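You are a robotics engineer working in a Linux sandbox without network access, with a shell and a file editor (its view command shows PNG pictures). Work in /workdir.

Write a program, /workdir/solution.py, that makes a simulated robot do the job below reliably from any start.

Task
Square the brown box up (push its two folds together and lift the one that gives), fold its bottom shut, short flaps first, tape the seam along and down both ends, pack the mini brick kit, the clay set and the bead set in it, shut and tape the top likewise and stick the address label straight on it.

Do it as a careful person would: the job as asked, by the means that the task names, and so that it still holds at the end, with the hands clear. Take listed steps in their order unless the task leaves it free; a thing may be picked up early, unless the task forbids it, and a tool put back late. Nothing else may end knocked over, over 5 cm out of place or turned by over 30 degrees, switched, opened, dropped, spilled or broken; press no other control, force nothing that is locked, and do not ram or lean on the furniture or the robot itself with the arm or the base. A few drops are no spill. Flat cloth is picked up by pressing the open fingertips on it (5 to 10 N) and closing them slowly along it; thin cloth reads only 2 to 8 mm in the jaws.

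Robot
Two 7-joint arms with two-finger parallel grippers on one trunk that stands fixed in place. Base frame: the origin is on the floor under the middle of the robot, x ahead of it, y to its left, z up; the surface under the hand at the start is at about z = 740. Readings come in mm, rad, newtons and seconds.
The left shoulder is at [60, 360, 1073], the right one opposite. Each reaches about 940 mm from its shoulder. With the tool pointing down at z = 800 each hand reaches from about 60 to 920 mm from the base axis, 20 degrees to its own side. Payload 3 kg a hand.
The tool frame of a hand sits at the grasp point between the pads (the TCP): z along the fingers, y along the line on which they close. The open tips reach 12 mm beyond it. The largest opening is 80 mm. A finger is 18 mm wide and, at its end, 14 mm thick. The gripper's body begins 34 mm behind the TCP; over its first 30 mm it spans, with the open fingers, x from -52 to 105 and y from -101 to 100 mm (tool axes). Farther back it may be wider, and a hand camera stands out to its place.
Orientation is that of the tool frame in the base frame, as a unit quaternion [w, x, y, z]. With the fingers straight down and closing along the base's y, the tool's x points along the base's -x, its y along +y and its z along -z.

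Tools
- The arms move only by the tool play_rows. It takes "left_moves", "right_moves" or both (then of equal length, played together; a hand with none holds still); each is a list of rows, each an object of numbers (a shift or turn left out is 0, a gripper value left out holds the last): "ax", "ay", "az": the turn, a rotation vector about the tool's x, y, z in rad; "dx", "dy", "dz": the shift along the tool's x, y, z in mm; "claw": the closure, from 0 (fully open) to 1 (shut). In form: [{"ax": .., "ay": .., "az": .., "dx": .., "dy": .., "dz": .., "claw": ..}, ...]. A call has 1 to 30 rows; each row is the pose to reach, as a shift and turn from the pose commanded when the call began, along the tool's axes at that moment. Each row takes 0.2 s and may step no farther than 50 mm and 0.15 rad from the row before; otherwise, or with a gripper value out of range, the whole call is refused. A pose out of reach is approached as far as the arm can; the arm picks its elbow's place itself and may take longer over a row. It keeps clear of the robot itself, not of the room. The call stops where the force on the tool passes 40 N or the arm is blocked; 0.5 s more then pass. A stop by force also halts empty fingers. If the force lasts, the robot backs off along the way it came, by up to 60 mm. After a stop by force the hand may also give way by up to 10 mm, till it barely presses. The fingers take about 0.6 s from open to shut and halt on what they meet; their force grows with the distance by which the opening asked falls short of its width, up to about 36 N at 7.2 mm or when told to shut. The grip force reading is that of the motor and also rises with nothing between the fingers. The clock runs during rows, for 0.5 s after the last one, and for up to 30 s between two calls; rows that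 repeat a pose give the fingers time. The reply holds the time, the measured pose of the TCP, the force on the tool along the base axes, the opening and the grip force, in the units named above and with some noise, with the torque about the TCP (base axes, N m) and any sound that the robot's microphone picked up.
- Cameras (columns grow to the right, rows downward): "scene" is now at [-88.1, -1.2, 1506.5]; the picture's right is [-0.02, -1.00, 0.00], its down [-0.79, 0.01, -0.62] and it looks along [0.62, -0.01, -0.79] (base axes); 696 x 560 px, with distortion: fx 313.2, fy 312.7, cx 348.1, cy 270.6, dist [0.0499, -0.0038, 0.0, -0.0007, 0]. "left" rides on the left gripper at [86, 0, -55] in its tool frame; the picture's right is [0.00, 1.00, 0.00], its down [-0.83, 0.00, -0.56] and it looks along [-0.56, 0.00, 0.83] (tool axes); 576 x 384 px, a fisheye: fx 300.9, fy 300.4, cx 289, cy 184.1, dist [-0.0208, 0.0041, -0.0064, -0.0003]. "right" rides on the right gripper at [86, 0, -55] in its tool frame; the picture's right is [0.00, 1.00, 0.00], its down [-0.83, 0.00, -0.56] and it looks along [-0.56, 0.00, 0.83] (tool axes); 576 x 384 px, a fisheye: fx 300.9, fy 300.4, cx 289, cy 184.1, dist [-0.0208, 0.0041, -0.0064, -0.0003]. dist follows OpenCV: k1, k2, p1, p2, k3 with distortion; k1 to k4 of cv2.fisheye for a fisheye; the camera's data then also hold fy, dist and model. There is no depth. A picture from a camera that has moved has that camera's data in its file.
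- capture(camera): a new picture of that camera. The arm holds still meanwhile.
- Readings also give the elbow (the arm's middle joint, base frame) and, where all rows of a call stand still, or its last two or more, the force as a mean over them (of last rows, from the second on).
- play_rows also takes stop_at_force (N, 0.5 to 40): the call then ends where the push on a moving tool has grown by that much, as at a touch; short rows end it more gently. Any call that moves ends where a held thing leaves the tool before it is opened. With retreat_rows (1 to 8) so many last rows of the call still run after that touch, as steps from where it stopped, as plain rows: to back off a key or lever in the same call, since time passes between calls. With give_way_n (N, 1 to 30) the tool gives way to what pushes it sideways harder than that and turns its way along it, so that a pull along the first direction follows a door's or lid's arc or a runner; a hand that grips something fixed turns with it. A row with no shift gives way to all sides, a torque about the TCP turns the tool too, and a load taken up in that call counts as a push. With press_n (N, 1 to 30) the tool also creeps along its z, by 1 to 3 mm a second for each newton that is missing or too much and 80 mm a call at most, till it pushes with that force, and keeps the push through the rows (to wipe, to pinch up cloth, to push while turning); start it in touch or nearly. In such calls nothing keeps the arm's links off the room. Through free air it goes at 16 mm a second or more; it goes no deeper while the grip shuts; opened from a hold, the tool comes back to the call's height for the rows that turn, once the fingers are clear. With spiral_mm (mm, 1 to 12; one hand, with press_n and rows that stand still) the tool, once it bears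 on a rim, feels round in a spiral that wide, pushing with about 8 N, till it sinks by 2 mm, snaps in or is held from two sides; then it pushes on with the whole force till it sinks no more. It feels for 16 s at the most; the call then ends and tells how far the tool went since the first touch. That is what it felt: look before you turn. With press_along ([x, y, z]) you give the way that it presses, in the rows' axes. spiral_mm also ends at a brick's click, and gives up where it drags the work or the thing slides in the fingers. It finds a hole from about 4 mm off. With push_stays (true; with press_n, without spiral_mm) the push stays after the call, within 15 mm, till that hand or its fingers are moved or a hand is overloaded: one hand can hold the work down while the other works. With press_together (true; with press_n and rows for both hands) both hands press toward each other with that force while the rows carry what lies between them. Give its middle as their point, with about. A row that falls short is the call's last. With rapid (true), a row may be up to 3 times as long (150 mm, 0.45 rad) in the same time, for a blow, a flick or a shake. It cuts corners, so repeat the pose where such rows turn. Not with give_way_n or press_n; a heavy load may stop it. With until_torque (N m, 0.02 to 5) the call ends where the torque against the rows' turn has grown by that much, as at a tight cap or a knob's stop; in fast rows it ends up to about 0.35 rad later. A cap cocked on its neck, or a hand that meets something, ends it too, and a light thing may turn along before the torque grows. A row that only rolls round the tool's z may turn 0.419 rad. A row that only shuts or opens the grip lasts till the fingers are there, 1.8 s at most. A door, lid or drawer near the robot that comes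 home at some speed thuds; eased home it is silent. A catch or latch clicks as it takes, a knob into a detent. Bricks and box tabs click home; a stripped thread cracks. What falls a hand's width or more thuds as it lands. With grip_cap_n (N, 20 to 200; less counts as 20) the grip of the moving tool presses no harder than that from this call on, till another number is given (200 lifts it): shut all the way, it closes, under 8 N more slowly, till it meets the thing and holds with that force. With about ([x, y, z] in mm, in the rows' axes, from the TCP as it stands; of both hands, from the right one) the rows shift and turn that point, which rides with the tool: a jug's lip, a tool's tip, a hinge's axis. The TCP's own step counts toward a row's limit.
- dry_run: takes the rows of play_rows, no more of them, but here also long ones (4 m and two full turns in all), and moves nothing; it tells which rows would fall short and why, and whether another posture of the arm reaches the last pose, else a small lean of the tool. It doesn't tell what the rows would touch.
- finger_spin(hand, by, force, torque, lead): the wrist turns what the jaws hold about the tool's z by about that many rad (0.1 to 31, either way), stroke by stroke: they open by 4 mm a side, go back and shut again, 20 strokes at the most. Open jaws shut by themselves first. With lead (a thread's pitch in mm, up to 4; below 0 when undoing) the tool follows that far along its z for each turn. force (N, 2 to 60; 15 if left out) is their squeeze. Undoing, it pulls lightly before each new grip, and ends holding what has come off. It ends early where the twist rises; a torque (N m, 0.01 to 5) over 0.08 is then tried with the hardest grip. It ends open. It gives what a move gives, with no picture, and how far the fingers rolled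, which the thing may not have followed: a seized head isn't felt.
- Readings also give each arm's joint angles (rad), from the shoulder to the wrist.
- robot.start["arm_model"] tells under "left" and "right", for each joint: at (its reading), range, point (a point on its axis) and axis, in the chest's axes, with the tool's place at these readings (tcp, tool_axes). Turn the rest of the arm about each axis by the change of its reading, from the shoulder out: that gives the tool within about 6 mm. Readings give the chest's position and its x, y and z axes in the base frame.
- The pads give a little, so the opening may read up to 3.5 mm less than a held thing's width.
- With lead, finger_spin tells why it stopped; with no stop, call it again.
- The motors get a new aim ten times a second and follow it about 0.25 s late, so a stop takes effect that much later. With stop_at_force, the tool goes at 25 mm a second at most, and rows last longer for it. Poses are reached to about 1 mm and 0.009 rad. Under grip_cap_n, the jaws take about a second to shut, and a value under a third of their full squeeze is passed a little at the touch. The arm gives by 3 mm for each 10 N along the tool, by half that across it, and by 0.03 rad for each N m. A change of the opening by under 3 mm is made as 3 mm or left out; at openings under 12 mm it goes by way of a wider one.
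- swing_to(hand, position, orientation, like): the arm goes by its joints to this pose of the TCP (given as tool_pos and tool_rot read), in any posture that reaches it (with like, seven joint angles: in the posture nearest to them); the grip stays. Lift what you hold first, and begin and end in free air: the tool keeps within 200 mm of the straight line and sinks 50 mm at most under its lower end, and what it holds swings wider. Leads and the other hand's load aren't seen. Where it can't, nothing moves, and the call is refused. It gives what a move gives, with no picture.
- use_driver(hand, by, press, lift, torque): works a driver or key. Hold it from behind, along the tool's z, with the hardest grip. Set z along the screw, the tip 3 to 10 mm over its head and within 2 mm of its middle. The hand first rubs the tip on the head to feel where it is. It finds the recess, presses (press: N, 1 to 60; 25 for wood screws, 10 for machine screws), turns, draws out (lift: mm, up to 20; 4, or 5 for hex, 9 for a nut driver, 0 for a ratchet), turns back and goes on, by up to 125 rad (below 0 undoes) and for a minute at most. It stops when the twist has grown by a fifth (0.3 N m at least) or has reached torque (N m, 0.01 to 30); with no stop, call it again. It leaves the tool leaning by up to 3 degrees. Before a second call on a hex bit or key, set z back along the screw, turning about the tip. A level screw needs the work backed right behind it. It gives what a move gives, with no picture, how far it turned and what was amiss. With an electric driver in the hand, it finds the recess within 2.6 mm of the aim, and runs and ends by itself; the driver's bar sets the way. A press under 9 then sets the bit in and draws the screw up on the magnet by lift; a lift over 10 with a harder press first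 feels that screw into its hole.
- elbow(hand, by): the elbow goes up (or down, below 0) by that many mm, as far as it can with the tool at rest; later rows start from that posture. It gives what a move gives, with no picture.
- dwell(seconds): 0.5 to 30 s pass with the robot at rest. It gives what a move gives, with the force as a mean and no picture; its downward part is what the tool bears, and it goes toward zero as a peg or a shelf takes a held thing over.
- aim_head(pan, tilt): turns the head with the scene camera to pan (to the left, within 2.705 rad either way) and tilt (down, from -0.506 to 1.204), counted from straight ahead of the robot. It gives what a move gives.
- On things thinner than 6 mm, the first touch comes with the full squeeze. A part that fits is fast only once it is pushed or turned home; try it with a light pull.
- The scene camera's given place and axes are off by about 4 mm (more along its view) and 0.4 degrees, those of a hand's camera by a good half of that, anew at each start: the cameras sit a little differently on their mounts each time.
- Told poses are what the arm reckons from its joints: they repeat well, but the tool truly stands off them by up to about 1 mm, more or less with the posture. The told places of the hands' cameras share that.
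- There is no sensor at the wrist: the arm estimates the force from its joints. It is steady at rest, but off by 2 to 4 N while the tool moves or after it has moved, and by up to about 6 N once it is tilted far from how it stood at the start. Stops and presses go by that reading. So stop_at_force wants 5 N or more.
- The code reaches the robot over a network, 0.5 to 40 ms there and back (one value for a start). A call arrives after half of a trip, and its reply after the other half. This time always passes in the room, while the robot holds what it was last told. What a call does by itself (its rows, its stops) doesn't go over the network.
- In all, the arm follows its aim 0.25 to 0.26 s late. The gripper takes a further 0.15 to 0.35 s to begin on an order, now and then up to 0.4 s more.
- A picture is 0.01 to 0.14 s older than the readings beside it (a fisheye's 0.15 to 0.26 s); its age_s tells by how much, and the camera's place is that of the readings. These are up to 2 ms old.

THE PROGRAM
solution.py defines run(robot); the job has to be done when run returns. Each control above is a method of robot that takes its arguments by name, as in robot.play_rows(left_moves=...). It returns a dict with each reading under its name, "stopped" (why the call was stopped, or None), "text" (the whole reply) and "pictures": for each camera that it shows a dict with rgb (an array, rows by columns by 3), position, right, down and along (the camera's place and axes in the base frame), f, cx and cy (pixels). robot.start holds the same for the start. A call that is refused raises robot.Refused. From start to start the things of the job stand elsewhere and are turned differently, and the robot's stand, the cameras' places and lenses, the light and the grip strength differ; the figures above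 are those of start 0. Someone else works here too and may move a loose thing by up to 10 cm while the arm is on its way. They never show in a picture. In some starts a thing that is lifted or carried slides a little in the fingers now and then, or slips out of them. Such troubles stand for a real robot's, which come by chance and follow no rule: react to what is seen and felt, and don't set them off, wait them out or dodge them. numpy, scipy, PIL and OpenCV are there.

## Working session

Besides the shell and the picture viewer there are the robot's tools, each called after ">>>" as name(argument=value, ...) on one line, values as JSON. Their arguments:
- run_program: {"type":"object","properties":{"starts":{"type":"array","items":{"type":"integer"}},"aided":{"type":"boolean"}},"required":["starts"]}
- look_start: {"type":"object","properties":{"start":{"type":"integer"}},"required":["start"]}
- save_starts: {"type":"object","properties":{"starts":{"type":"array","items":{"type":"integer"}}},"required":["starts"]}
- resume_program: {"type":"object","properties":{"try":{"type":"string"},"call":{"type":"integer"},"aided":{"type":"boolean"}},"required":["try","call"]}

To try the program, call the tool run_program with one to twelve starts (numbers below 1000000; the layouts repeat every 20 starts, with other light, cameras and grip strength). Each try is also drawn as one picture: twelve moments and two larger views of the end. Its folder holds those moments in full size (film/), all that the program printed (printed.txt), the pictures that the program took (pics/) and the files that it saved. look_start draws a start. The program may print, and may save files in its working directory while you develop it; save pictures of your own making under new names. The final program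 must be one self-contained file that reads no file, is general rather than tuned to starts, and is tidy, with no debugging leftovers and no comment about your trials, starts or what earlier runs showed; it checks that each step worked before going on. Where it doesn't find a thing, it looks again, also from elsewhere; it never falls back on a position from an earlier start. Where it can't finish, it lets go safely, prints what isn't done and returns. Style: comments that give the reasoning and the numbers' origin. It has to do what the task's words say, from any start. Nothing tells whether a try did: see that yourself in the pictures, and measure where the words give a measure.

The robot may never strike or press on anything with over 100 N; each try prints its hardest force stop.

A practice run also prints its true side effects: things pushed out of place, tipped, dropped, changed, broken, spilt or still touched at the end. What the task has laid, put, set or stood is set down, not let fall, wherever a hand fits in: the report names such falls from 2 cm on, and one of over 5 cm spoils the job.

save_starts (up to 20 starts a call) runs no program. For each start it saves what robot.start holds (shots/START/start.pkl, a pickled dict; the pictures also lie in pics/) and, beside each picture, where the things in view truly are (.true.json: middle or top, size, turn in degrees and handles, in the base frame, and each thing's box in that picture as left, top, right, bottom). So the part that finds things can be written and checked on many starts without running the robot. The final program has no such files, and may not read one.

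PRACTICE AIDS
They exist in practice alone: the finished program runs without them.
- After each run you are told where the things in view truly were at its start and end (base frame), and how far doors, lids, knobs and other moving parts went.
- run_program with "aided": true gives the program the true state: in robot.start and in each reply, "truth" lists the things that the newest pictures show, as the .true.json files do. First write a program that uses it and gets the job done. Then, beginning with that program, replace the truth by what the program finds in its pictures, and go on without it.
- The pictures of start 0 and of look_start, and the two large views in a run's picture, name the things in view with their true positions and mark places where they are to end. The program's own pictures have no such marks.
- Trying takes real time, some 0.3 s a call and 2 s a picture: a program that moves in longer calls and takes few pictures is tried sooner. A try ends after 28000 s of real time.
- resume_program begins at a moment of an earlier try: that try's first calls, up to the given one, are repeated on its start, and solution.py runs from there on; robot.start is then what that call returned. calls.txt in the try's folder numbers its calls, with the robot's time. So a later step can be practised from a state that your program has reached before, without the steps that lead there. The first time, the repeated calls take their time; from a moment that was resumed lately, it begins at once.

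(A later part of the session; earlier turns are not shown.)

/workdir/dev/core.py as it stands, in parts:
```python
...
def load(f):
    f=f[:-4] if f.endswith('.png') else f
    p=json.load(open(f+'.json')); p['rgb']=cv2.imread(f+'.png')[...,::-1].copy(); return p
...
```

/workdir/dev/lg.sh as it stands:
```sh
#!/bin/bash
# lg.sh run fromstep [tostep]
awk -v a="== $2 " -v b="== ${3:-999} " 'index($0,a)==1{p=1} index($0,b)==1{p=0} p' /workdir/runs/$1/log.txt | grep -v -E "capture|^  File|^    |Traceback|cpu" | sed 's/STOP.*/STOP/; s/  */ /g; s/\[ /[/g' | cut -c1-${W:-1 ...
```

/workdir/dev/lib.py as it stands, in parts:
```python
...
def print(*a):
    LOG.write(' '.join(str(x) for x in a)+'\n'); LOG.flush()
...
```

```bash
cd /workdir; W=230 dev/lg.sh 057_start54 3 4 | head -22; ls runs/058_start74/film; sed -n 50,53p runs/058_start74/calls.txt | cut -c1-900; for r in runs/0[45]*_start*; do grep -B1 -m1 'set_creases dwell' $r/log.txt 2>/dev/null| head -1 | sed 's/  */ /g; s/.*w4[0-9]\.[0-9]//' | cut -c1-50 | tr '\n' ' '; grep -B2 -m1 'set_creases dwell' $r/log.txt 2>/dev/null| head -1 | sed 's/  */ /g; s/.*w4[0-9]\.[0-9]//' | cut -c1-40 | tr '\n' ' '; echo $r; done | tail -40
```

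```text
== 3 set_creases (call 35, 37s)
 #36 38s set_creases R[667 -257 888] F[4 -5 0] w48.0 box[622 -161 753] y-64 w99 b0,-0,-0,0 t0,-0,0,0 
 #37 39s feel R[667 -257 884] F[4 -5 0] w48.0 box[622 -162 751] y-64 w100 b0,-0,-0,0 t0,-0,0,0 
 #38 40s feel R[667 -256 882] F[3 -5 -1] w48.0 box[622 -162 750] y-64 w101 b0,-0,-0,0 t0,-0,0,0 
 #39 40s feel R[667 -256 880] F[2 -4 -1] w48.0 box[621 -160 742] y-64 w102 b0,-0,-0,0 t0,-0,0,0 
 #40 41s feel R[667 -256 878] F[2 -5 0] w48.0 box[621 -161 742] y-64 w103 b0,-0,-0,0 t0,-0,0,0 
 #41 42s feel R[667 -256 876] F[2 -4 0] w48.0 
 #42 43s feel R[666 -256 873] F[3 -3 0] w48.0 box[621 -161 743] y-64 w103 b0,-0,-0,0 t0,-0,0,0 
 #43 43s feel R[667 -256 872] F[3 -4 1] w48.0 box[622 -162 743] y-64 w104 b0,-0,-0,0 t0,-0,0,0 
 #44 44s feel R[666 -256 870] F[2 -4 1] w48.0 
 #45 45s feel R[667 -256 868] F[2 -4 1] w48.0 box[622 -163 743] y-64 w105 b0,-0,-0,0 t0,-0,0,0 
 #46 46s feel R[667 -257 867] F[2 -5 3] w48.0 box[622 -163 743] y-64 w105 b0,-0,0,0 t0,-0,0,0 
 #47 46s feel R[667 -256 867] F[1 -5 6] w48.0 
 #48 47s feel R[668 -256 866] F[0 -5 10] w48.0 
 #49 49s set_creases L[499 83 1026] F[1 -1 0] w48.0 R[667 -254 865] F[1 0 7] w48.0 box[622 -163 742] y-64 w106 b0,-0,0,0 t0,-0,0,0 
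 #50 53s set_creases R[622 -165 867] F[-1 0 0] w48.0 box[614 -144 742] y-64 w134 b0,-0,0,0 t0,-0,0,0 
 #51 60s set_creases dwell box[614 -144 742] y-64 w134 b-0,-0,0,0 t-0,-0,0,0 
 #52 64s set_creases R[666 -255 880] F[1 0 0] w48.0 box[614 -145 742] y-64 w95 b-0,-0,0,0 t-0,-0,0,0 
 #53 65s set_creases R[679 -282 1010] F[2 -2 -1] w48.0 box[614 -145 742] y-64 w91 b-0,-0,0,0 t-0,-0,0,0 
 #54 67s rise L[499 83 1130] F[0 0 0] w48.0 R[680 -282 1130] F[0 -1 -1] w48.0 
 #55 70s enter L[540 104 1130] F[0 1 1] w80.0 R[540 -376 1130] F[0 -1 -1] w80.0 
 #56 dry left_moves right_moves ok
00_0s.png
01_6s.png
02_19s.png
03_30s.png
04_45s.png
05_57s.png
06_69s.png
07_75s.png
08_85s.png
09_90s.png
10_99s.png
11_106s.png
50 51.6 s play_rows
51 55.7 s play_rows
52 56.8 s play_rows
53 57.9 s play_rows
 T[0.4 0.4 0.2] box[ 501 -265 742] y-61 w135 b0,0,  box[ 508 -278 742] y-61 w104 b0,0,0,0 t runs/055_start48
 box[ 434 -225 742] y-96 w135 b0,0,0,0 t0,-0,0,0   box[ 432 -244 742] y-96 w107 b0,0,0,0 t runs/055_start49
 box[ 478 -258 742] y-104 w135 b0,0,0,0 t0,0,0,0   box[ 472 -277 742] y-104 w107 b0,0,0,0  runs/055_start57
 box[ 477 -275 742] y-111 w135 b0,-0,0,0 t0,-0,0,0  box[ 471 -292 742] y-110 w105 b0,-0,0,0 runs/055_start59
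 box[ 614 -319 742] y-80 w135 b0,0,0,0 t0,0,0,0   box[ 616 -338 742] y-79 w106 b0,0,0,0 t runs/056_start25
 box[ 421 -200 742] y-90 w134 b0,-0,0,0 t0,-0,0,0   box[ 420 -216 742] y-90 w104 b0,-0,0,0  runs/056_start35
 box[ 470 -300 742] y-90 w135 b0,-0,0,0 t0,-0,0,0   box[ 470 -317 742] y-90 w105 b0,-0,0,0  runs/056_start40
 box[ 512 -183 742] y-66 w135 b0,0,0,0 t0,0,0,0   box[ 518 -199 742] y-66 w105 b0,0,0,0 t runs/056_start42
 box[ 413 -324 742] y-98 w135 b0,0,0,0 t0,-0,0,0   box[ 410 -348 742] y-98 w108 b0,0,0,0 t runs/056_start46
 T[ 0.4 -0.1 0.2] box[ 536 -277 742] y-76 w135 b0,  box[ 541 -300 742] y-76 w107 b0,-0,0,0  runs/056_start50
 box[ 415 -196 742] y-83 w135 b0,-0,0,0 t0,-0,0,0   T[0.4 0.2 0.2] box[ 416 -216 742] y-83  runs/056_start51
 box[ 429 -341 742] y-101 w135 b0,-0,0,0 t0,-0,0,0  box[ 425 -361 742] y-100 w106 b0,-0,0,0 runs/056_start52
 box[ 615 -144 742] y-64 w134 b0,-0,0,0 t0,-0,0,0   box[ 624 -162 742] y-63 w106 b0,-0,0,0  runs/056_start54
 box[ 438 -197 742] y-96 w135 b0,-0,0,0 t0,-0,0,0   box[ 435 -213 742] y-96 w104 b0,-0,0,0  runs/056_start56
 box[ 396 -357 742] y-69 w135 b0,0,0,0 t0,-0,0,0   box[ 401 -374 742] y-69 w106 b0,0,0,0 t runs/056_start58
 box[ 478 -259 742] y-111 w135 b0,0,0,0 t0,-0,0,0   box[ 471 -276 742] y-110 w106 b0,0,0,0  runs/056_start79
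 box[ 420 -301 742] y-90 w134 b0,-0,0,0 t0,-0,0,0   T[ 0.2 -0.4 0.3] box[ 420 -321 742] y-9 runs/057_start46
 box[ 414 -196 742] y-83 w135 b0,-0,0,0 t0,-0,0,0   box[ 416 -213 742] y-83 w104 b0,-0,0,0  runs/057_start51
 box[ 614 -144 742] y-64 w134 b0,-0,0,0 t0,-0,0,0   box[ 622 -163 742] y-64 w106 b0,-0,0,0  runs/057_start54
 box[ 476 -303 742] y-89 w135 b0,-0,0,0 t0,-0,0,0   box[ 476 -320 742] y-89 w105 b0,-0,0,0  runs/057_start60
 box[ 473 -250 742] y-89 w135 b0,-0,0,0 t0,-0,0,0   box[ 472 -269 742] y-89 w105 b0,-0,0,0  runs/057_start61
 box[ 505 -184 742] y-67 w135 b0,-0,0,0 t0,-0,0,0   box[ 511 -204 742] y-67 w106 b0,-0,0,0  runs/057_start62
 box[ 490 -202 742] y-88 w135 b0,-0,0,0 t0,-0,0,0   box[ 490 -220 742] y-88 w106 b0,-0,0,0  runs/057_start63
 box[ 500 -300 742] y-87 w135 b0,-0,0,0 t0,-0,0,0   box[ 501 -329 742] y-87 w108 b0,-0,0,0  runs/057_start64
 box[ 599 -324 742] y-80 w135 b0,-0,0,0 t0,-0,0,0   box[ 601 -342 742] y-80 w105 b0,-0,0,0  runs/057_start65
 box[ 423 -300 742] y-89 w135 b0,-0,0,0 t0,-0,0,0   box[ 423 -322 742] y-89 w107 b0,-0,0,0  runs/057_start66
 T[-0.1 -0.4 0.2] box[ 471 -301 742] y-90 w135 b0,  box[ 471 -319 742] y-90 w106 b0,-0,0,0  runs/057_start67
 box[ 505 -263 742] y-61 w135 b0,0,0,0 t0,-0,0,0   box[ 512 -279 742] y-61 w105 b0,0,0,0 t runs/057_start68
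 box[ 474 -302 742] y-89 w134 b0,-0,0,0 t0,-0,0,0   box[ 474 -318 742] y-89 w104 b0,-0,0,0  runs/058_start60
 box[ 450 -210 742] y-96 w135 b0,0,0,0 t0,-0,0,0   T[-0.2 0.4 -0.2] box[ 448 -225 742] y-9 runs/058_start69
 box[ 539 -281 742] y-75 w134 b0,-0,0,0 t0,-0,0,0   box[ 544 -298 742] y-75 w105 b0,-0,0,0  runs/058_start70
 box[ 415 -201 742] y-83 w135 b0,-0,0,0 t0,-0,0,0   box[ 418 -221 742] y-83 w106 b0,-0,0,0  runs/058_start71
 box[ 430 -340 742] y-100 w135 b0,-0,0,0 t0,-0,0,0  box[ 426 -360 742] y-100 w106 b0,-0,0,0 runs/058_start72
 box[ 472 -200 742] y-89 w135 b0,-0,0,0 t0,-0,0,0   box[ 473 -217 742] y-89 w105 b0,-0,0,0  runs/058_start73
runs/058_start74
 box[ 419 -200 742] y-90 w135 b0,-0,0,0 t0,-0,0,0   box[ 420 -215 742] y-90 w104 b0,-0,0,0  runs/058_start75
 box[ 434 -200 742] y-96 w134 b0,-0,0,0 t0,-0,0,0   box[ 433 -217 742] y-96 w103 b0,-0,0,0  runs/058_start76
 box[ 478 -263 742] y-104 w135 b0,0,0,0 t0,-0,0,0   box[ 472 -284 742] y-104 w107 b0,0,0,0  runs/058_start77
 box[ 395 -377 742] y-70 w135 b0,0,0,0 t0,-0,0,0   box[ 402 -398 742] y-70 w107 b0,0,0,0 t runs/058_start78
 box[ 479 -259 742] y-111 w135 b0,-0,0,0 t0,-0,0,0  box[ 472 -278 742] y-111 w106 b0,-0,0,0 runs/058_start79
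```

```bash
cd /workdir; W=250 dev/lg.sh 058_start76 13 16 | grep -v "find \|feel\| dry" | head -70
```

```text
== 13 lay_down (call 250, 296s)
 #251 298s rise L[392 -152 1130] F[0 1 2] w80.0 R[518 -535 1130] F[0 1 -1] w63.2 
 #252 301s enter R[422 -367 1131] F[1 -1 -2] w30.4 
 #253 306s swing swing_to L[506 -6 1130] F[1 0 -2] w80.0 ql[-2.1 -0.8 2.1 1.4 1.4 2.5 -1.1] 
 #254 307s enter L[506 -6 1130] F[1 0 -2] w30.8 R[422 -367 1130] F[0 -2 -1] w30.4 
 #256 308s approach L[540 -20 1001] F[2 1 -1] w30.8 R[422 -367 1002] F[1 0 -2] w30.4 
 refit [445.2 -181.6 71.2] -> [439.7 -182.5 69.7] skew 0.3 flaps [90. 90. 92. 92. 1. 0. 6. 4.] match 0.80 true [440.5 -181.5 876. -109. 90. ]
 #260 311s carry L[528 -55 892] F[1 1 1] w30.8 R[434 -332 892] F[1 -1 0] w30.4 box[359 -152 876] y-109 w89 b94,94,90,90 t0,-0,2,2 
 #267 317s carry L[526 -63 1011] F[5 9 -1] w30.8 R[438 -324 1011] F[-2 -9 -3] w30.4 box[361 -150 989] y-109 w89 b94,94,90,90 t0,-0,1,2 
 #268 322s carry L[445 -42 878] F[0 6 0] w30.8 R[444 -317 879] F[0 -6 -1] w30.4 box[483 -178 752] y-90 w89 b94,92,90,90 t0,-0,1,3 
 #270 324s land L[444 -30 874] F[0 0 0] w30.8 R[445 -330 873] F[0 0 -2] w30.4 box[484 -178 751] y-89 w89 b94,92,90,90 t0,-0,1,2 
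 #271 326s land L[444 4 975] F[1 0 0] w30.8 R[444 -363 976] F[0 0 -2] w30.4 
 #272 328s rise L[444 3 1130] F[0 1 1] w30.8 R[444 -363 1130] F[0 0 -1] w30.4 
 #273 332s enter L[515 60 1130] F[1 1 0] w80.0 R[515 -421 1131] F[1 2 -1] w79.6 
 refit [460. -180. 90.] -> [462.7 -179.2 90.4] skew 0.9 flaps [90. 90. 91. 91. 2. 2. 4. -3.] match 0.56 true [468.5 -180. 836.5 -89. 10. ]
 refit [410. -180. 90.] -> [441.6 -179. 90. ] skew 0.9 flaps [90. 90. 90. 90. 1. 1. 2. -14.] match 0.00 true [468.5 -180. 836.5 -89. 10. ]
 refit [460. -230. 90.] -> [458.2 -183.1 90.7] skew 3.3 flaps [90. 90. 90. 93. 2. 1. 4. -11.] match 0.48 true [468.5 -180. 836.5 -89. 10. ]
 refit [460. -130. 90.] -> [457.6 -162.6 90. ] skew 5.2 flaps [90. 90. 81. 89. 1. -3. 4. -9.] match 0.31 true [468.5 -180. 836.5 -89. 10. ]
 refit [510. -180. 90.] -> [483.8 -180.3 90.4] skew 1.7 flaps [90. 90. 89. 89. 3. 4. 7. 2.] match 0.63 true [468.5 -180. 836.5 -89. 10. ]
== 14 stand_up (call 277, 332s)
 #278 336s enter L[511 3 1130] F[2 1 0] w30.0 
 #279 340s swing swing_to R[513 -363 1130] F[1 -2 -1] w79.6 qr[-0.9 0.4 0.7 1.7 0.5 2.1 -1.1] 
 #280 342s enter L[511 3 1130] F[1 1 -1] w30.0 R[513 -363 1130] F[1 -2 0] w30.4 
 #282 343s approach L[511 3 984] F[1 2 0] w30.0 R[513 -364 985] F[1 0 0] w30.4 
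 refit [483.8 -180.3 90.4] -> [476.7 -179.1 90.7] skew 2.2 flaps [90. 90. 89. 87. 3. 5. 7. -0.] match 0.51 true [468.5 -180. 836.5 -89. 10. ]
 #286 346s carry L[511 -34 874] F[2 0 0] w30.0 R[513 -326 874] F[1 -1 0] w30.4 
 #292 352s carry L[512 -42 1040] F[1 5 -4] w30.0 R[513 -319 1041] F[0 -9 -1] w30.4 box[500 -181 914] y-89 w89 b93,92,90,90 t1,-0,1,2 
 #293 357s carry L[438 -42 851] F[-1 2 2] w30.0 R[439 -320 853] F[0 -1 -1] w30.4 gap222(3, 6) ql[-1. -1. 1.9 2.4 2.4 1. -2.5] qr[-0.9 0.1 0.8 2.7 1.5 0.8 -3.3] STOP
 #294 363s carry L[511 -44 958] F[2 1 1] w30.0 R[513 -316 957] F[1 -1 -1] w30.4 box[561 -179 792] y-91 w89 b92,91,90,90 t2,1,1,2 
 #295 365s carry L[512 -44 888] F[1 4 4] w29.6 R[513 -317 887] F[1 -4 2] w30.0 box[560 -180 792] y-91 w89 b92,91,90,90 t4,4,1,2 
 #304 372s land L[511 -30 876] F[1 -1 0] w30.0 R[513 -331 876] F[0 0 -2] w30.4 box[561 -180 792] y-91 w89 b92,91,90,90 t2,2,1,2 
 #305 374s land L[511 4 986] F[1 0 0] w30.0 R[513 -364 986] F[0 0 -1] w30.4 
<run_path>.Stopped: stopped in row 21 (right hand): the force on the tool passed its limit at 40 N (the readings are from after the stop); the commanded pose is now the measured one

 #306 375s clear_hands L[511 4 1017] F[2 0 -1] w30.0 
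 #307 376s rise L[511 4 1131] F[1 1 0] w30.0 
 #308 378s grip L[511 4 1130] F[2 1 0] w80.0 
 #309 379s clear_hands R[512 -363 1015] F[1 -1 -3] w30.4 
 #310 381s rise R[512 -363 1131] F[1 -2 -1] w30.4 
 #311 382s grip R[512 -363 1131] F[1 0 -3] w80.0 
 #312 385s enter L[490 120 1130] F[-1 0 -1] w80.0 R[500 -440 1131] F[1 1 -2] w80.0 
 #317 387s enter L[538 61 1130] F[0 1 0] w80.0 R[538 -420 1131] F[0 1 0] w80.0 box[561 -180 792] y-91 w89 b92,91,90,90 t2,2,1,1 
 refit [483.8 -180.3 90.4] -> [464.7 -182.4 91.1] skew 0.8 flaps [78. 75. 68. 74. 2. 20. -8. 17.] match 0.00 true [474. -180.5 792. -91. 90. ]
 refit [433.8 -180.3 90.4] -> [439.3 -182.1 90.1] skew 0.4 flaps [86. 85. 93. 93. 5. 13. -13. 12.] match 0.73 true [474. -180.5 792. -91. 90. ]
 #322 389s enter L[491 120 1131] F[0 1 0] w80.0 R[499 -440 1131] F[0 0 -1] w80.0 
 #327 392s enter L[400 190 1160] F[0 1 0] w80.0 R[410 -370 1160] F[-1 1 -1] w80.0 
 #332 395s enter L[547 68 1162] F[1 -1 0] w80.0 R[590 -511 1160] F[0 0 -1] w80.0 
== 14 stand_up (call 336, 395s)
 #337 399s enter L[468 3 1131] F[2 1 0] w30.4 R[467 -365 1130] F[2 -1 -1] w30.8 
 #339 401s approach L[468 2 985] F[2 1 0] w30.4 R[468 -365 984] F[1 -2 0] w30.8 
 refit [439.3 -182.1 90.1] -> [439.5 -177.9 86.6] skew -1.7 flaps [86. 86. 90. 94. 5. 14. -13. 9.] match 0.80 true [474. -180.5 792. -91. 90. ]
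 #343 403s carry L[468 -34 875] F[2 1 1] w30.4 R[468 -328 874] F[-1 -2 -1] w30.8 
 #352 411s carry L[470 -45 1042] F[1 9 -1] w30.4 R[469 -318 1040] F[1 -10 -3] w30.8 box[562 -182 959] y-91 w89 b91,90,90,90 t6,6,1,1 
 #353 416s carry L[394 -44 834] F[0 9 1] w30.4 R[394 -317 834] F[1 -9 0] w30.4 box[488 -179 921] y-90 w89 b91,90,90,90 t7,7,1,1 
 #358 421s land L[394 -31 823] F[0 -2 1] w30.4 R[394 -332 822] F[0 1 -1] w30.8 box[478 -178 915] y-90 w89 b91,90,90,90 t1,2,1,1 
 #359 422s land L[393 3 933] F[-1 0 0] w30.4 R[393 -365 932] F[1 1 -2] w30.8 
 #360 424s rise L[394 2 1131] F[2 0 0] w30.4 R[393 -365 1131] F[0 -1 -2] w30.8 
 #361 427s enter L[494 59 1131] F[-1 0 0] w80.0 
 #362 430s swing swing_to R[494 -422 1129] F[0 1 -1] w30.8 qr[-1.8 -1. 1.2 2. 0.6 1.9 -0.8] 
 #363 432s enter L[494 59 1131] F[-1 0 -1] w80.0 R[494 -422 1130] F[0 1 -1] w80.0 
 refit [439.3 -182.1 90.1] -> [434.7 -182.7 90.3] skew 0.5 flaps [85. 85. 93. 93. 12. 14. -2. 1.] match 0.76 true [478. -180. 828.5 -90. 180. ]
== 15 bring_near (call 367, 432s)
 REFUSED swing_to it found no way there; nothing moved
 REFUSED swing_to it found no way there; nothing moved
 REFUSED swing_to it found no way there; nothing moved
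 REFUSED swing_to it found no way there; nothing moved
 #368 439s swing swing_to L[470 230 1130] F[0 0 1] w80.0 ql[0.3 -0.4 0. 2.3 0. 1.2 0.3] 
 #369 442s swing swing_to R[470 -430 1130] F[0 1 -1] w80.0 qr[-0. -0.4 -0.1 2.4 -0.1 1.2 -0.1] 
 #370 446s enter L[348 -183 1130] F[-1 2 0] w55.8 R[500 -483 1130] F[0 1 -1] w56.2 
 #372 447s approach L[348 -183 990] F[0 1 2] w55.8 R[499 -483 1120] F[0 -1 0] w56.2 
```

View /workdir/runs/058_start76/film.png

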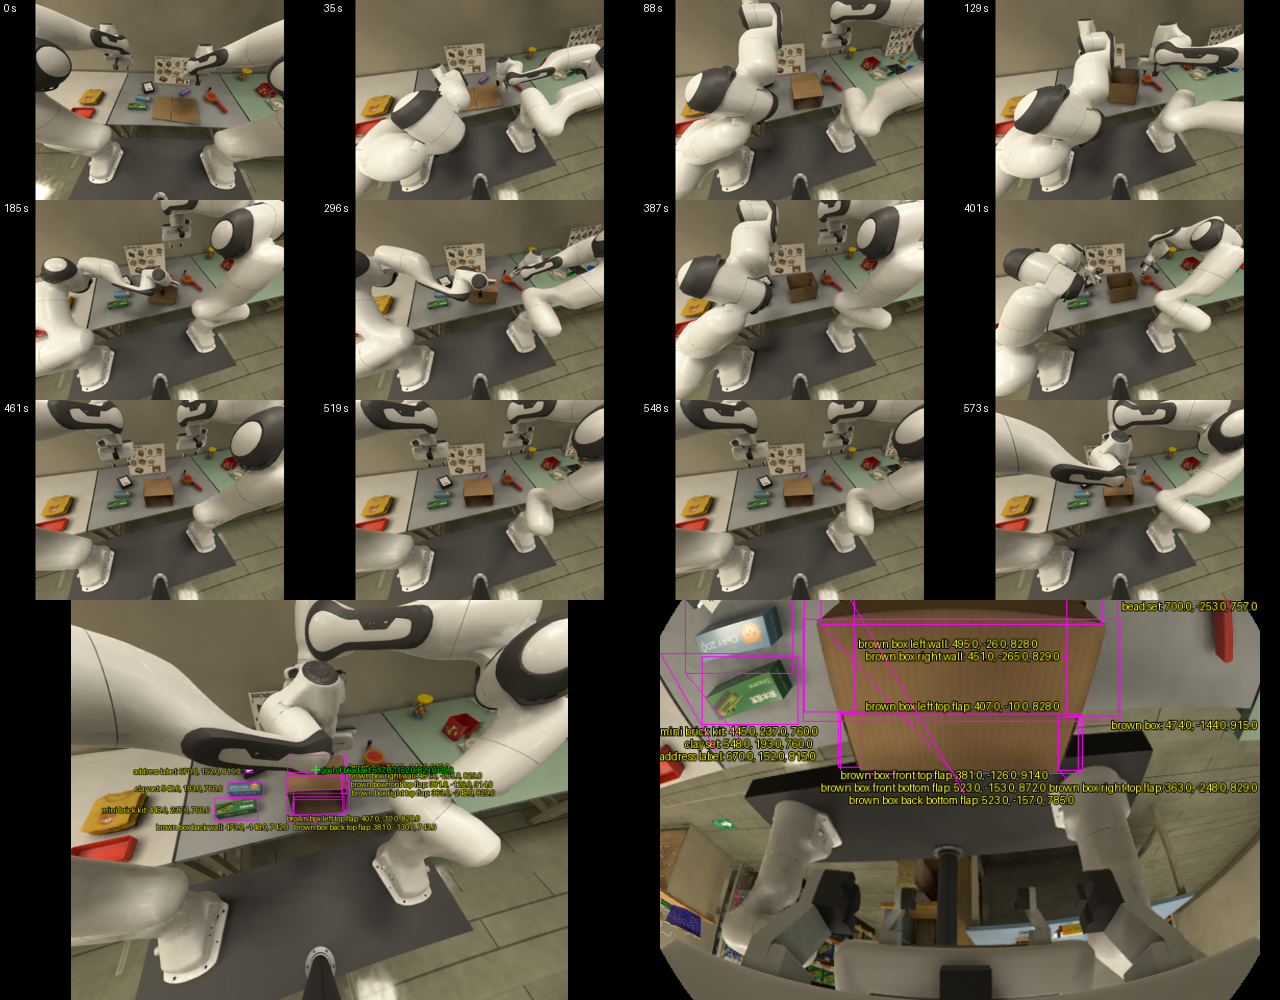

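```bash
cd /workdir; grep -n -E "^== |MOVED|find bead|set@" runs/058_start76/log.txt | sed 's/  */ /g' | cut -c1-170 | head -50; python - <<'E'
import pickle
m=pickle.load(open('runs/058_start76/marks.pkl','rb'))
for k in (1,4,13,14,15):
    s=pickle.loads(m[k]); print(k, s['T']['bead set']['centre'], s['T']['bead set']['yaw'], [t['place'] for t in s['job']['sets']])
E
```

```text
1:== 0 survey (call 0, 0s)
20: find bead set: [ 656.8 -251.2 126. ] (0.1s) err [ 1.8 -1.2 1. ]
25:== 1 reach_folds (call 12, 6s)
59:== 2 open_up (call 41, 35s)
76:== 3 set_creases (call 56, 55s)
102:== 4 turn_bottom_up (call 79, 88s)
137:== 5 fold_short_flaps (call 110, 126s)
150:== 6 fold_long_flaps (call 120, 141s)
193:== 7 fetch_gun (call 157, 185s)
207:== 8 start_tape (call 168, 204s)
237:== 9 make_way (call 196, 235s)
245:== 10 finish_tape (call 202, 241s)
274:== 11 cut_tape (call 229, 272s)
286:== 12 return_gun (call 239, 282s)
299:== 13 lay_down (call 250, 296s)
334:== 14 stand_up (call 277, 332s)
404: find bead set: NO (0.1s)
410: find bead set: NO (0.1s)
416: find bead set: [ 660.7 -252.8 124.9] (0.1s) err [ 1.7 -1.8 -0.1]
417:== 14 stand_up (call 336, 395s)
452:== 15 bring_near (call 367, 432s)
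469: MOVED brown box [450.0, -136.0, 919.0] -> [470.0, -144.0, 915.0] yaw -100.0->-100.0 tilt 180 hand at 102
504:== 16 splay (call 386, 461s)
512: find bead set: [ 658.1 -252.7 124.5] (0.0s) err [-0.9 -1.7 -0.5]
515: find bead set: [ 657.7 -252.2 124.5] (0.0s) err [-1.3 -1.2 -0.5]
517: #397 481s grip R[ 658 -252 766] F[ 2 0 -1] w39.0 set@[0 1 9] y124 t0 g25 
518: #398 482s take R[ 657 -252 796] F[ 0 1 -3] w39.0 set@[0 0 9] y124 t0 g25 
519: #399 484s set_down R[ 701 -252 874] F[ 0 1 -2] w39.0 set@[0 1 8] y125 t0 g25 
520: #400 485s set_down R[ 701 -252 782] F[ 0 0 -2] w39.0 set@[1 0 9] y125 t0 g25 
521: #401 486s feel R[ 701 -252 779] F[ 0 0 -2] w39.0 set@[0 1 9] y125 t0 g24 
522: #402 487s feel R[ 701 -252 776] F[ 0 0 -1] w39.0 set@[1 0 9] y125 t0 g24 
523: #403 487s feel R[ 701 -252 773] F[0 0 0] w39.0 set@[0 0 9] y125 t0 g25 
524: #404 488s feel R[ 701 -252 770] F[ 0 -1 -1] w39.0 set@[0 1 9] y125 t0 g24 
525: #405 489s feel R[ 701 -252 768] F[-1 0 -1] w39.0 set@[0 1 9] y125 t0 g26 
526: #406 490s feel R[ 701 -252 766] F[-1 1 1] w39.0 set@[0 1 9] y125 t0 g25 
527: #407 490s feel R[ 701 -252 766] F[-2 1 4] w39.0 set@[0 0 9] y125 t0 g25 
577: find bead set: [ 700.1 -254.8 124.1] (0.0s) err [ 0.1 -1.8 -0.9]
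578:== 16 splay (call 440, 522s)
626: find bead set: [ 700.5 -255.3 124.1] (0.0s) err [ 0.5 -2.3 -0.9]
627:== 16 splay (call 471, 551s)
655:== end (call 486, 573s)
1 [655.0, -250.0, 757.0] 125.0 [array([448.20105432, 238.88022412,  88.0135162 ]), array([550.78489463, 194.58065096,  77.97520625]), array([ 656.79003001, -251.19986402,  125.9801209 ])]
4 [655.0, -250.0, 757.0] 125.0 [array([448.20105432, 238.88022412,  88.0135162 ]), array([550.78489463, 194.58065096,  77.97520625]), array([ 656.79003001, -251.19986402,  125.9801209 ])]
13 [655.0, -250.0, 757.0] 125.0 [array([448.20105432, 238.88022412,  88.0135162 ]), array([550.78489463, 194.58065096,  77.97520625]), array([ 656.79003001, -251.19986402,  125.9801209 ])]
14 [659.0, -251.0, 757.0] 125.0 [array([448.20105432, 238.88022412,  88.0135162 ]), array([550.78489463, 194.58065096,  77.97520625]), array([ 656.79003001, -251.19986402,  125.9801209 ])]
15 [659.0, -251.0, 757.0] 125.0 [array([448.29442285, 238.80053547,  88.02124654]), array([551.00899385, 194.96825217,  77.8542067 ]), array([ 660.66984413, -252.82050061,  124.88685483])]
```

```bash
cd /workdir; W=250 dev/lg.sh 058_start78 14 17 | grep -v "find \|feel\| dry" | head -60
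```

```text
== 14 stand_up (call 284, 352s)
 #285 356s enter R[528 -446 1131] F[-2 -3 0] w31.9 T[0.1 -0.6 -0.2] 
 #286 358s swing swing_to L[466 -119 1130] F[-1 0 2] w79.9 T[0.6 0.2 0. ] ql[-1.4 -0.4 1.9 2. 1.6 1.6 -0.8] 
 #287 359s enter L[466 -119 1130] F[-1 0 3] w30.8 R[528 -446 1131] F[-2 -2 1] w31.9 T[0. -0.8 -0.3] 
 #289 361s approach L[466 -119 985] F[-1 1 2] w30.8 R[593 -463 985] F[-2 -3 0] w31.9 T[0. -0.6 -0.3] 
 refit [502.5 -301. 110.2] -> [503.7 -301.1 111.3] skew 1.5 flaps [90. 89. 93. 92. -0. 1. -3. 2.] match 0.80 true [500.5 -299. 828.5 -70. 0. ]
 #293 363s carry L[479 -154 875] F[-1 0 0] w30.8 R[580 -428 876] F[0 -2 2] w31.9 T[-0.3 -0.8 -0.1] 
 #300 370s carry L[484 -161 1040] F[-5 10 -4] w31.0 R[577 -422 1042] F[1 -11 1] w31.9 T[0. -0.6 0. ] box[502 -299 907] y-70 w88 b91,92,90,90 t-0,-0,1,1 
 #301 375s carry L[413 -187 834] F[-5 8 -2] w30.8 R[507 -447 835] F[2 -10 1] w31.9 box[583 -270 793] y-71 w88 b90,90,90,90 t0,-0,1,1 
 #307 380s land L[407 -176 820] F[-2 -1 -2] w30.8 R[512 -458 822] F[1 0 3] w31.9 T[-0.1 -0.5 0.3] 
 #308 381s land L[396 -144 931] F[-1 0 -1] w30.8 R[523 -488 932] F[0 -3 -1] w31.9 
 #309 382s rise L[396 -145 1131] F[-3 0 -1] w30.8 R[523 -489 1131] F[2 -1 0] w31.9 
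 #310 387s enter L[509 -37 1130] F[-1 0 -2] w80.1 R[540 -541 1131] F[0 -1 -2] w79.4 
 refit [502.5 -301. 110.2] -> [504.8 -303. 108.9] skew 1.0 flaps [90. 89. 92. 89. 0. 2. 2. 2.] match 0.91 true [503.5 -300. 792. -71. 90. ]
== 15 bring_near (call 314, 387s)
 #315 405s enter L[490 120 1130] F[-1 0 -1] w56.1 R[588 -275 1131] F[0 -1 -1] w55.4 
 #317 406s approach L[490 120 1120] F[-1 -3 0] w56.1 R[588 -274 991] F[0 -1 -1] w55.4 
 refit [504.8 -303. 108.9] -> [506.8 -304.3 109.5] skew 1.3 flaps [90. 89. 92. 88. 0. 3. 2. 1.] match 0.83 true [503.5 -300. 792. -71. 90. ]
 #321 408s bring_near R[587 -274 921] F[2 0 0] w55.4 
 #322 409s grip R[587 -274 921] F[2 0 0] w3.1 box[586 -270 792] y-71 w88 b90,90,90,90 t0,-0,1,0 
 #323 412s bring_near R[547 -252 921] F[1 -1 1] w3.1 T[0.5 0.1 -0.1] box[549 -248 792] y-119 w88 b90,90,90,90 t0,-0,1,0 
 #324 413s grip R[547 -252 921] F[2 0 0] w40.0 box[549 -247 792] y-119 w88 b90,90,90,90 t0,-0,1,-0 
 #325 414s bring_near R[546 -251 991] F[0 0 -1] w40.0 
 #326 416s rise L[490 120 1130] F[1 -2 1] w56.1 T[0.3 0.2 -0.4] R[546 -252 1132] F[0 1 -1] w40.0 
 #327 418s enter L[525 30 1130] F[0 1 -1] w80.1 R[525 -450 1132] F[0 0 -1] w80.1 
 refit [470. -210. 61.] -> [472.9 -211. 61.3] skew 1.6 flaps [90. 89. 92. 87. 1. 1. 1. 2.] match 0.93 true [472. -207. 792. -119. 90.]
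== 16 splay (call 331, 418s)
 #332 421s enter R[500 -440 1131] F[1 0 -2] w53.9 
 #333 425s swing swing_to L[587 -50 1130] F[-1 -3 0] w80.1 ql[-0.2 0.5 1.1 1.5 -0.4 1.3 -2.3] 
 #334 426s enter L[586 -49 1130] F[-2 -2 0] w53.9 R[500 -440 1131] F[1 -1 -2] w53.9 
 #336 428s close_in L[670 -92 861] F[0 -1 0] w53.9 
 #339 431s close_in L[666 -92 802] F[0 -1 -1] w53.9 
 #341 434s take L[641 -91 766] F[-2 0 -1] w53.9 box[548 -247 792] y-119 w88 b90,90,90,90 t0,-0,1,0 
 #342 435s grip L[641 -91 766] F[-1 0 0] w40.7 set@[1 -1 9] y178 t0 g22 box[548 -248 792] y-119 w88 b90,90,90,90 t0,-0,1,0 
 #343 436s take L[640 -90 796] F[-1 -1 -2] w40.7 set@[1 0 9] y178 t0 g22 
 #344 438s set_down L[645 -32 875] F[-1 -1 -2] w40.7 set@[1 0 9] y150 t0 g22 box[544 -240 792] y-116 w88 b90,90,90,90 t0,-0,1,1 
 #345 440s set_down L[646 -32 782] F[-3 -1 -1] w40.7 set@[1 0 9] y150 t0 g22 
 #354 447s grip L[646 -33 766] F[-1 -2 0] w54.6 
 #355 449s set_down L[645 -32 866] F[-1 -2 1] w54.6 
 #356 450s rise L[601 -5 1130] F[1 -2 -1] w54.6 R[500 -440 1131] F[0 0 0] w53.9 
 #357 456s swing swing_to L[349 -142 1130] F[-3 -1 0] w54.6 ql[-0.5 0.5 1.8 2. -0.7 1.1 1. ] 
 #358 460s swing swing_to R[597 -280 1130] F[0 -1 -1] w53.9 qr[-1.2 0.6 1.6 1.8 -0.4 1.6 -2.1] 
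 #359 461s enter L[349 -143 1130] F[-2 -2 0] w39.6 R[597 -280 1130] F[0 -1 -1] w40.0 
 #361 462s approach L[348 -143 1028] F[-4 0 -2] w39.6 R[596 -278 1028] F[0 -1 1] w40.0 
 refit [472.9 -211. 61.3] -> [466.8 -204.2 64.3] skew 3.0 flaps [90. 88. 92. 87. 0. -0. 2. 2.] match 0.86 true [465. -204. 792. -116. 90.]
 #365 465s splay L[412 -179 914] F[-2 1 -1] w39.6 R[533 -244 914] F[0 -1 4] w39.8 T[0.3 -0.3 -0.2] box[549 -243 792] y-117 w88 b90,90,90,90 t0,-0,1,-2 
 #366 470s splay L[363 -153 848] F[-2 3 6] w39.6 R[578 -268 838] F[4 1 5] w39.8 gap81(19, 8) ql[0.1 0.8 1. 2. -0.9 0.9 1.1] qr[-0.9 0.7 1.1 2.2 -1. 0.8 -1.8] STOP
<run_path>.Stopped: stopped in row 22 (left hand): the force on the tool passed its limit at 44 N (the readings are from after the stop); the commanded pose is now the measured one

 #367 471s clear_hands L[364 -154 875] F[0 -2 1] w39.6 R[578 -268 838] F[3 0 6] w40.0 box[549 -243 792] y-117 w88 b90,90,90,90 t0,-0,-66,-124 
 #368 472s rise L[365 -153 1126] F[2 -1 -2] w39.6 R[578 -268 838] F[3 1 7] w40.0 box[549 -243 792] y-117 w88 b90,90,90,90 t0,-0,-59,-125 
 #369 474s grip L[365 -154 1127] F[3 0 -2] w79.6 R[578 -268 838] F[2 0 6] w40.0 
 #370 475s clear_hands R[577 -268 866] F[0 0 0] w40.0 box[544 -241 792] y-117 w88 b90,90,90,90 t0,-0,-59,-80 
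 #371 476s rise R[578 -269 1127] F[2 0 -1] w40.0 T[0.4 0. -0.2] box[545 -241 792] y-117 w88 b90,90,90,90 t0,-0,-59,-70 
 #372 478s grip R[578 -269 1128] F[1 0 0] w80.1 
 #373 482s enter L[493 120 1126] F[0 0 0] w79.6 R[500 -440 1128] F[0 -1 -1] w80.1 
 #378 484s enter L[530 28 1126] F[-1 0 1] w79.6 R[528 -452 1128] F[-1 -1 -1] w80.1 T[0.2 -0.1 -0.4] 
 refit [472.9 -211. 61.3] -> [467.4 -206.9 64.3] skew 0.4 flaps [81. 72. 92. 77. 1. 1. 2. 2.] match 0.64 true [466.5 -203. 792. -117. 90. ]
 #383 485s enter L[492 119 1126] F[-1 -2 0] w79.6 R[499 -441 1128] F[1 -1 -1] w80.1 
== 16 splay (call 387, 485s)
```

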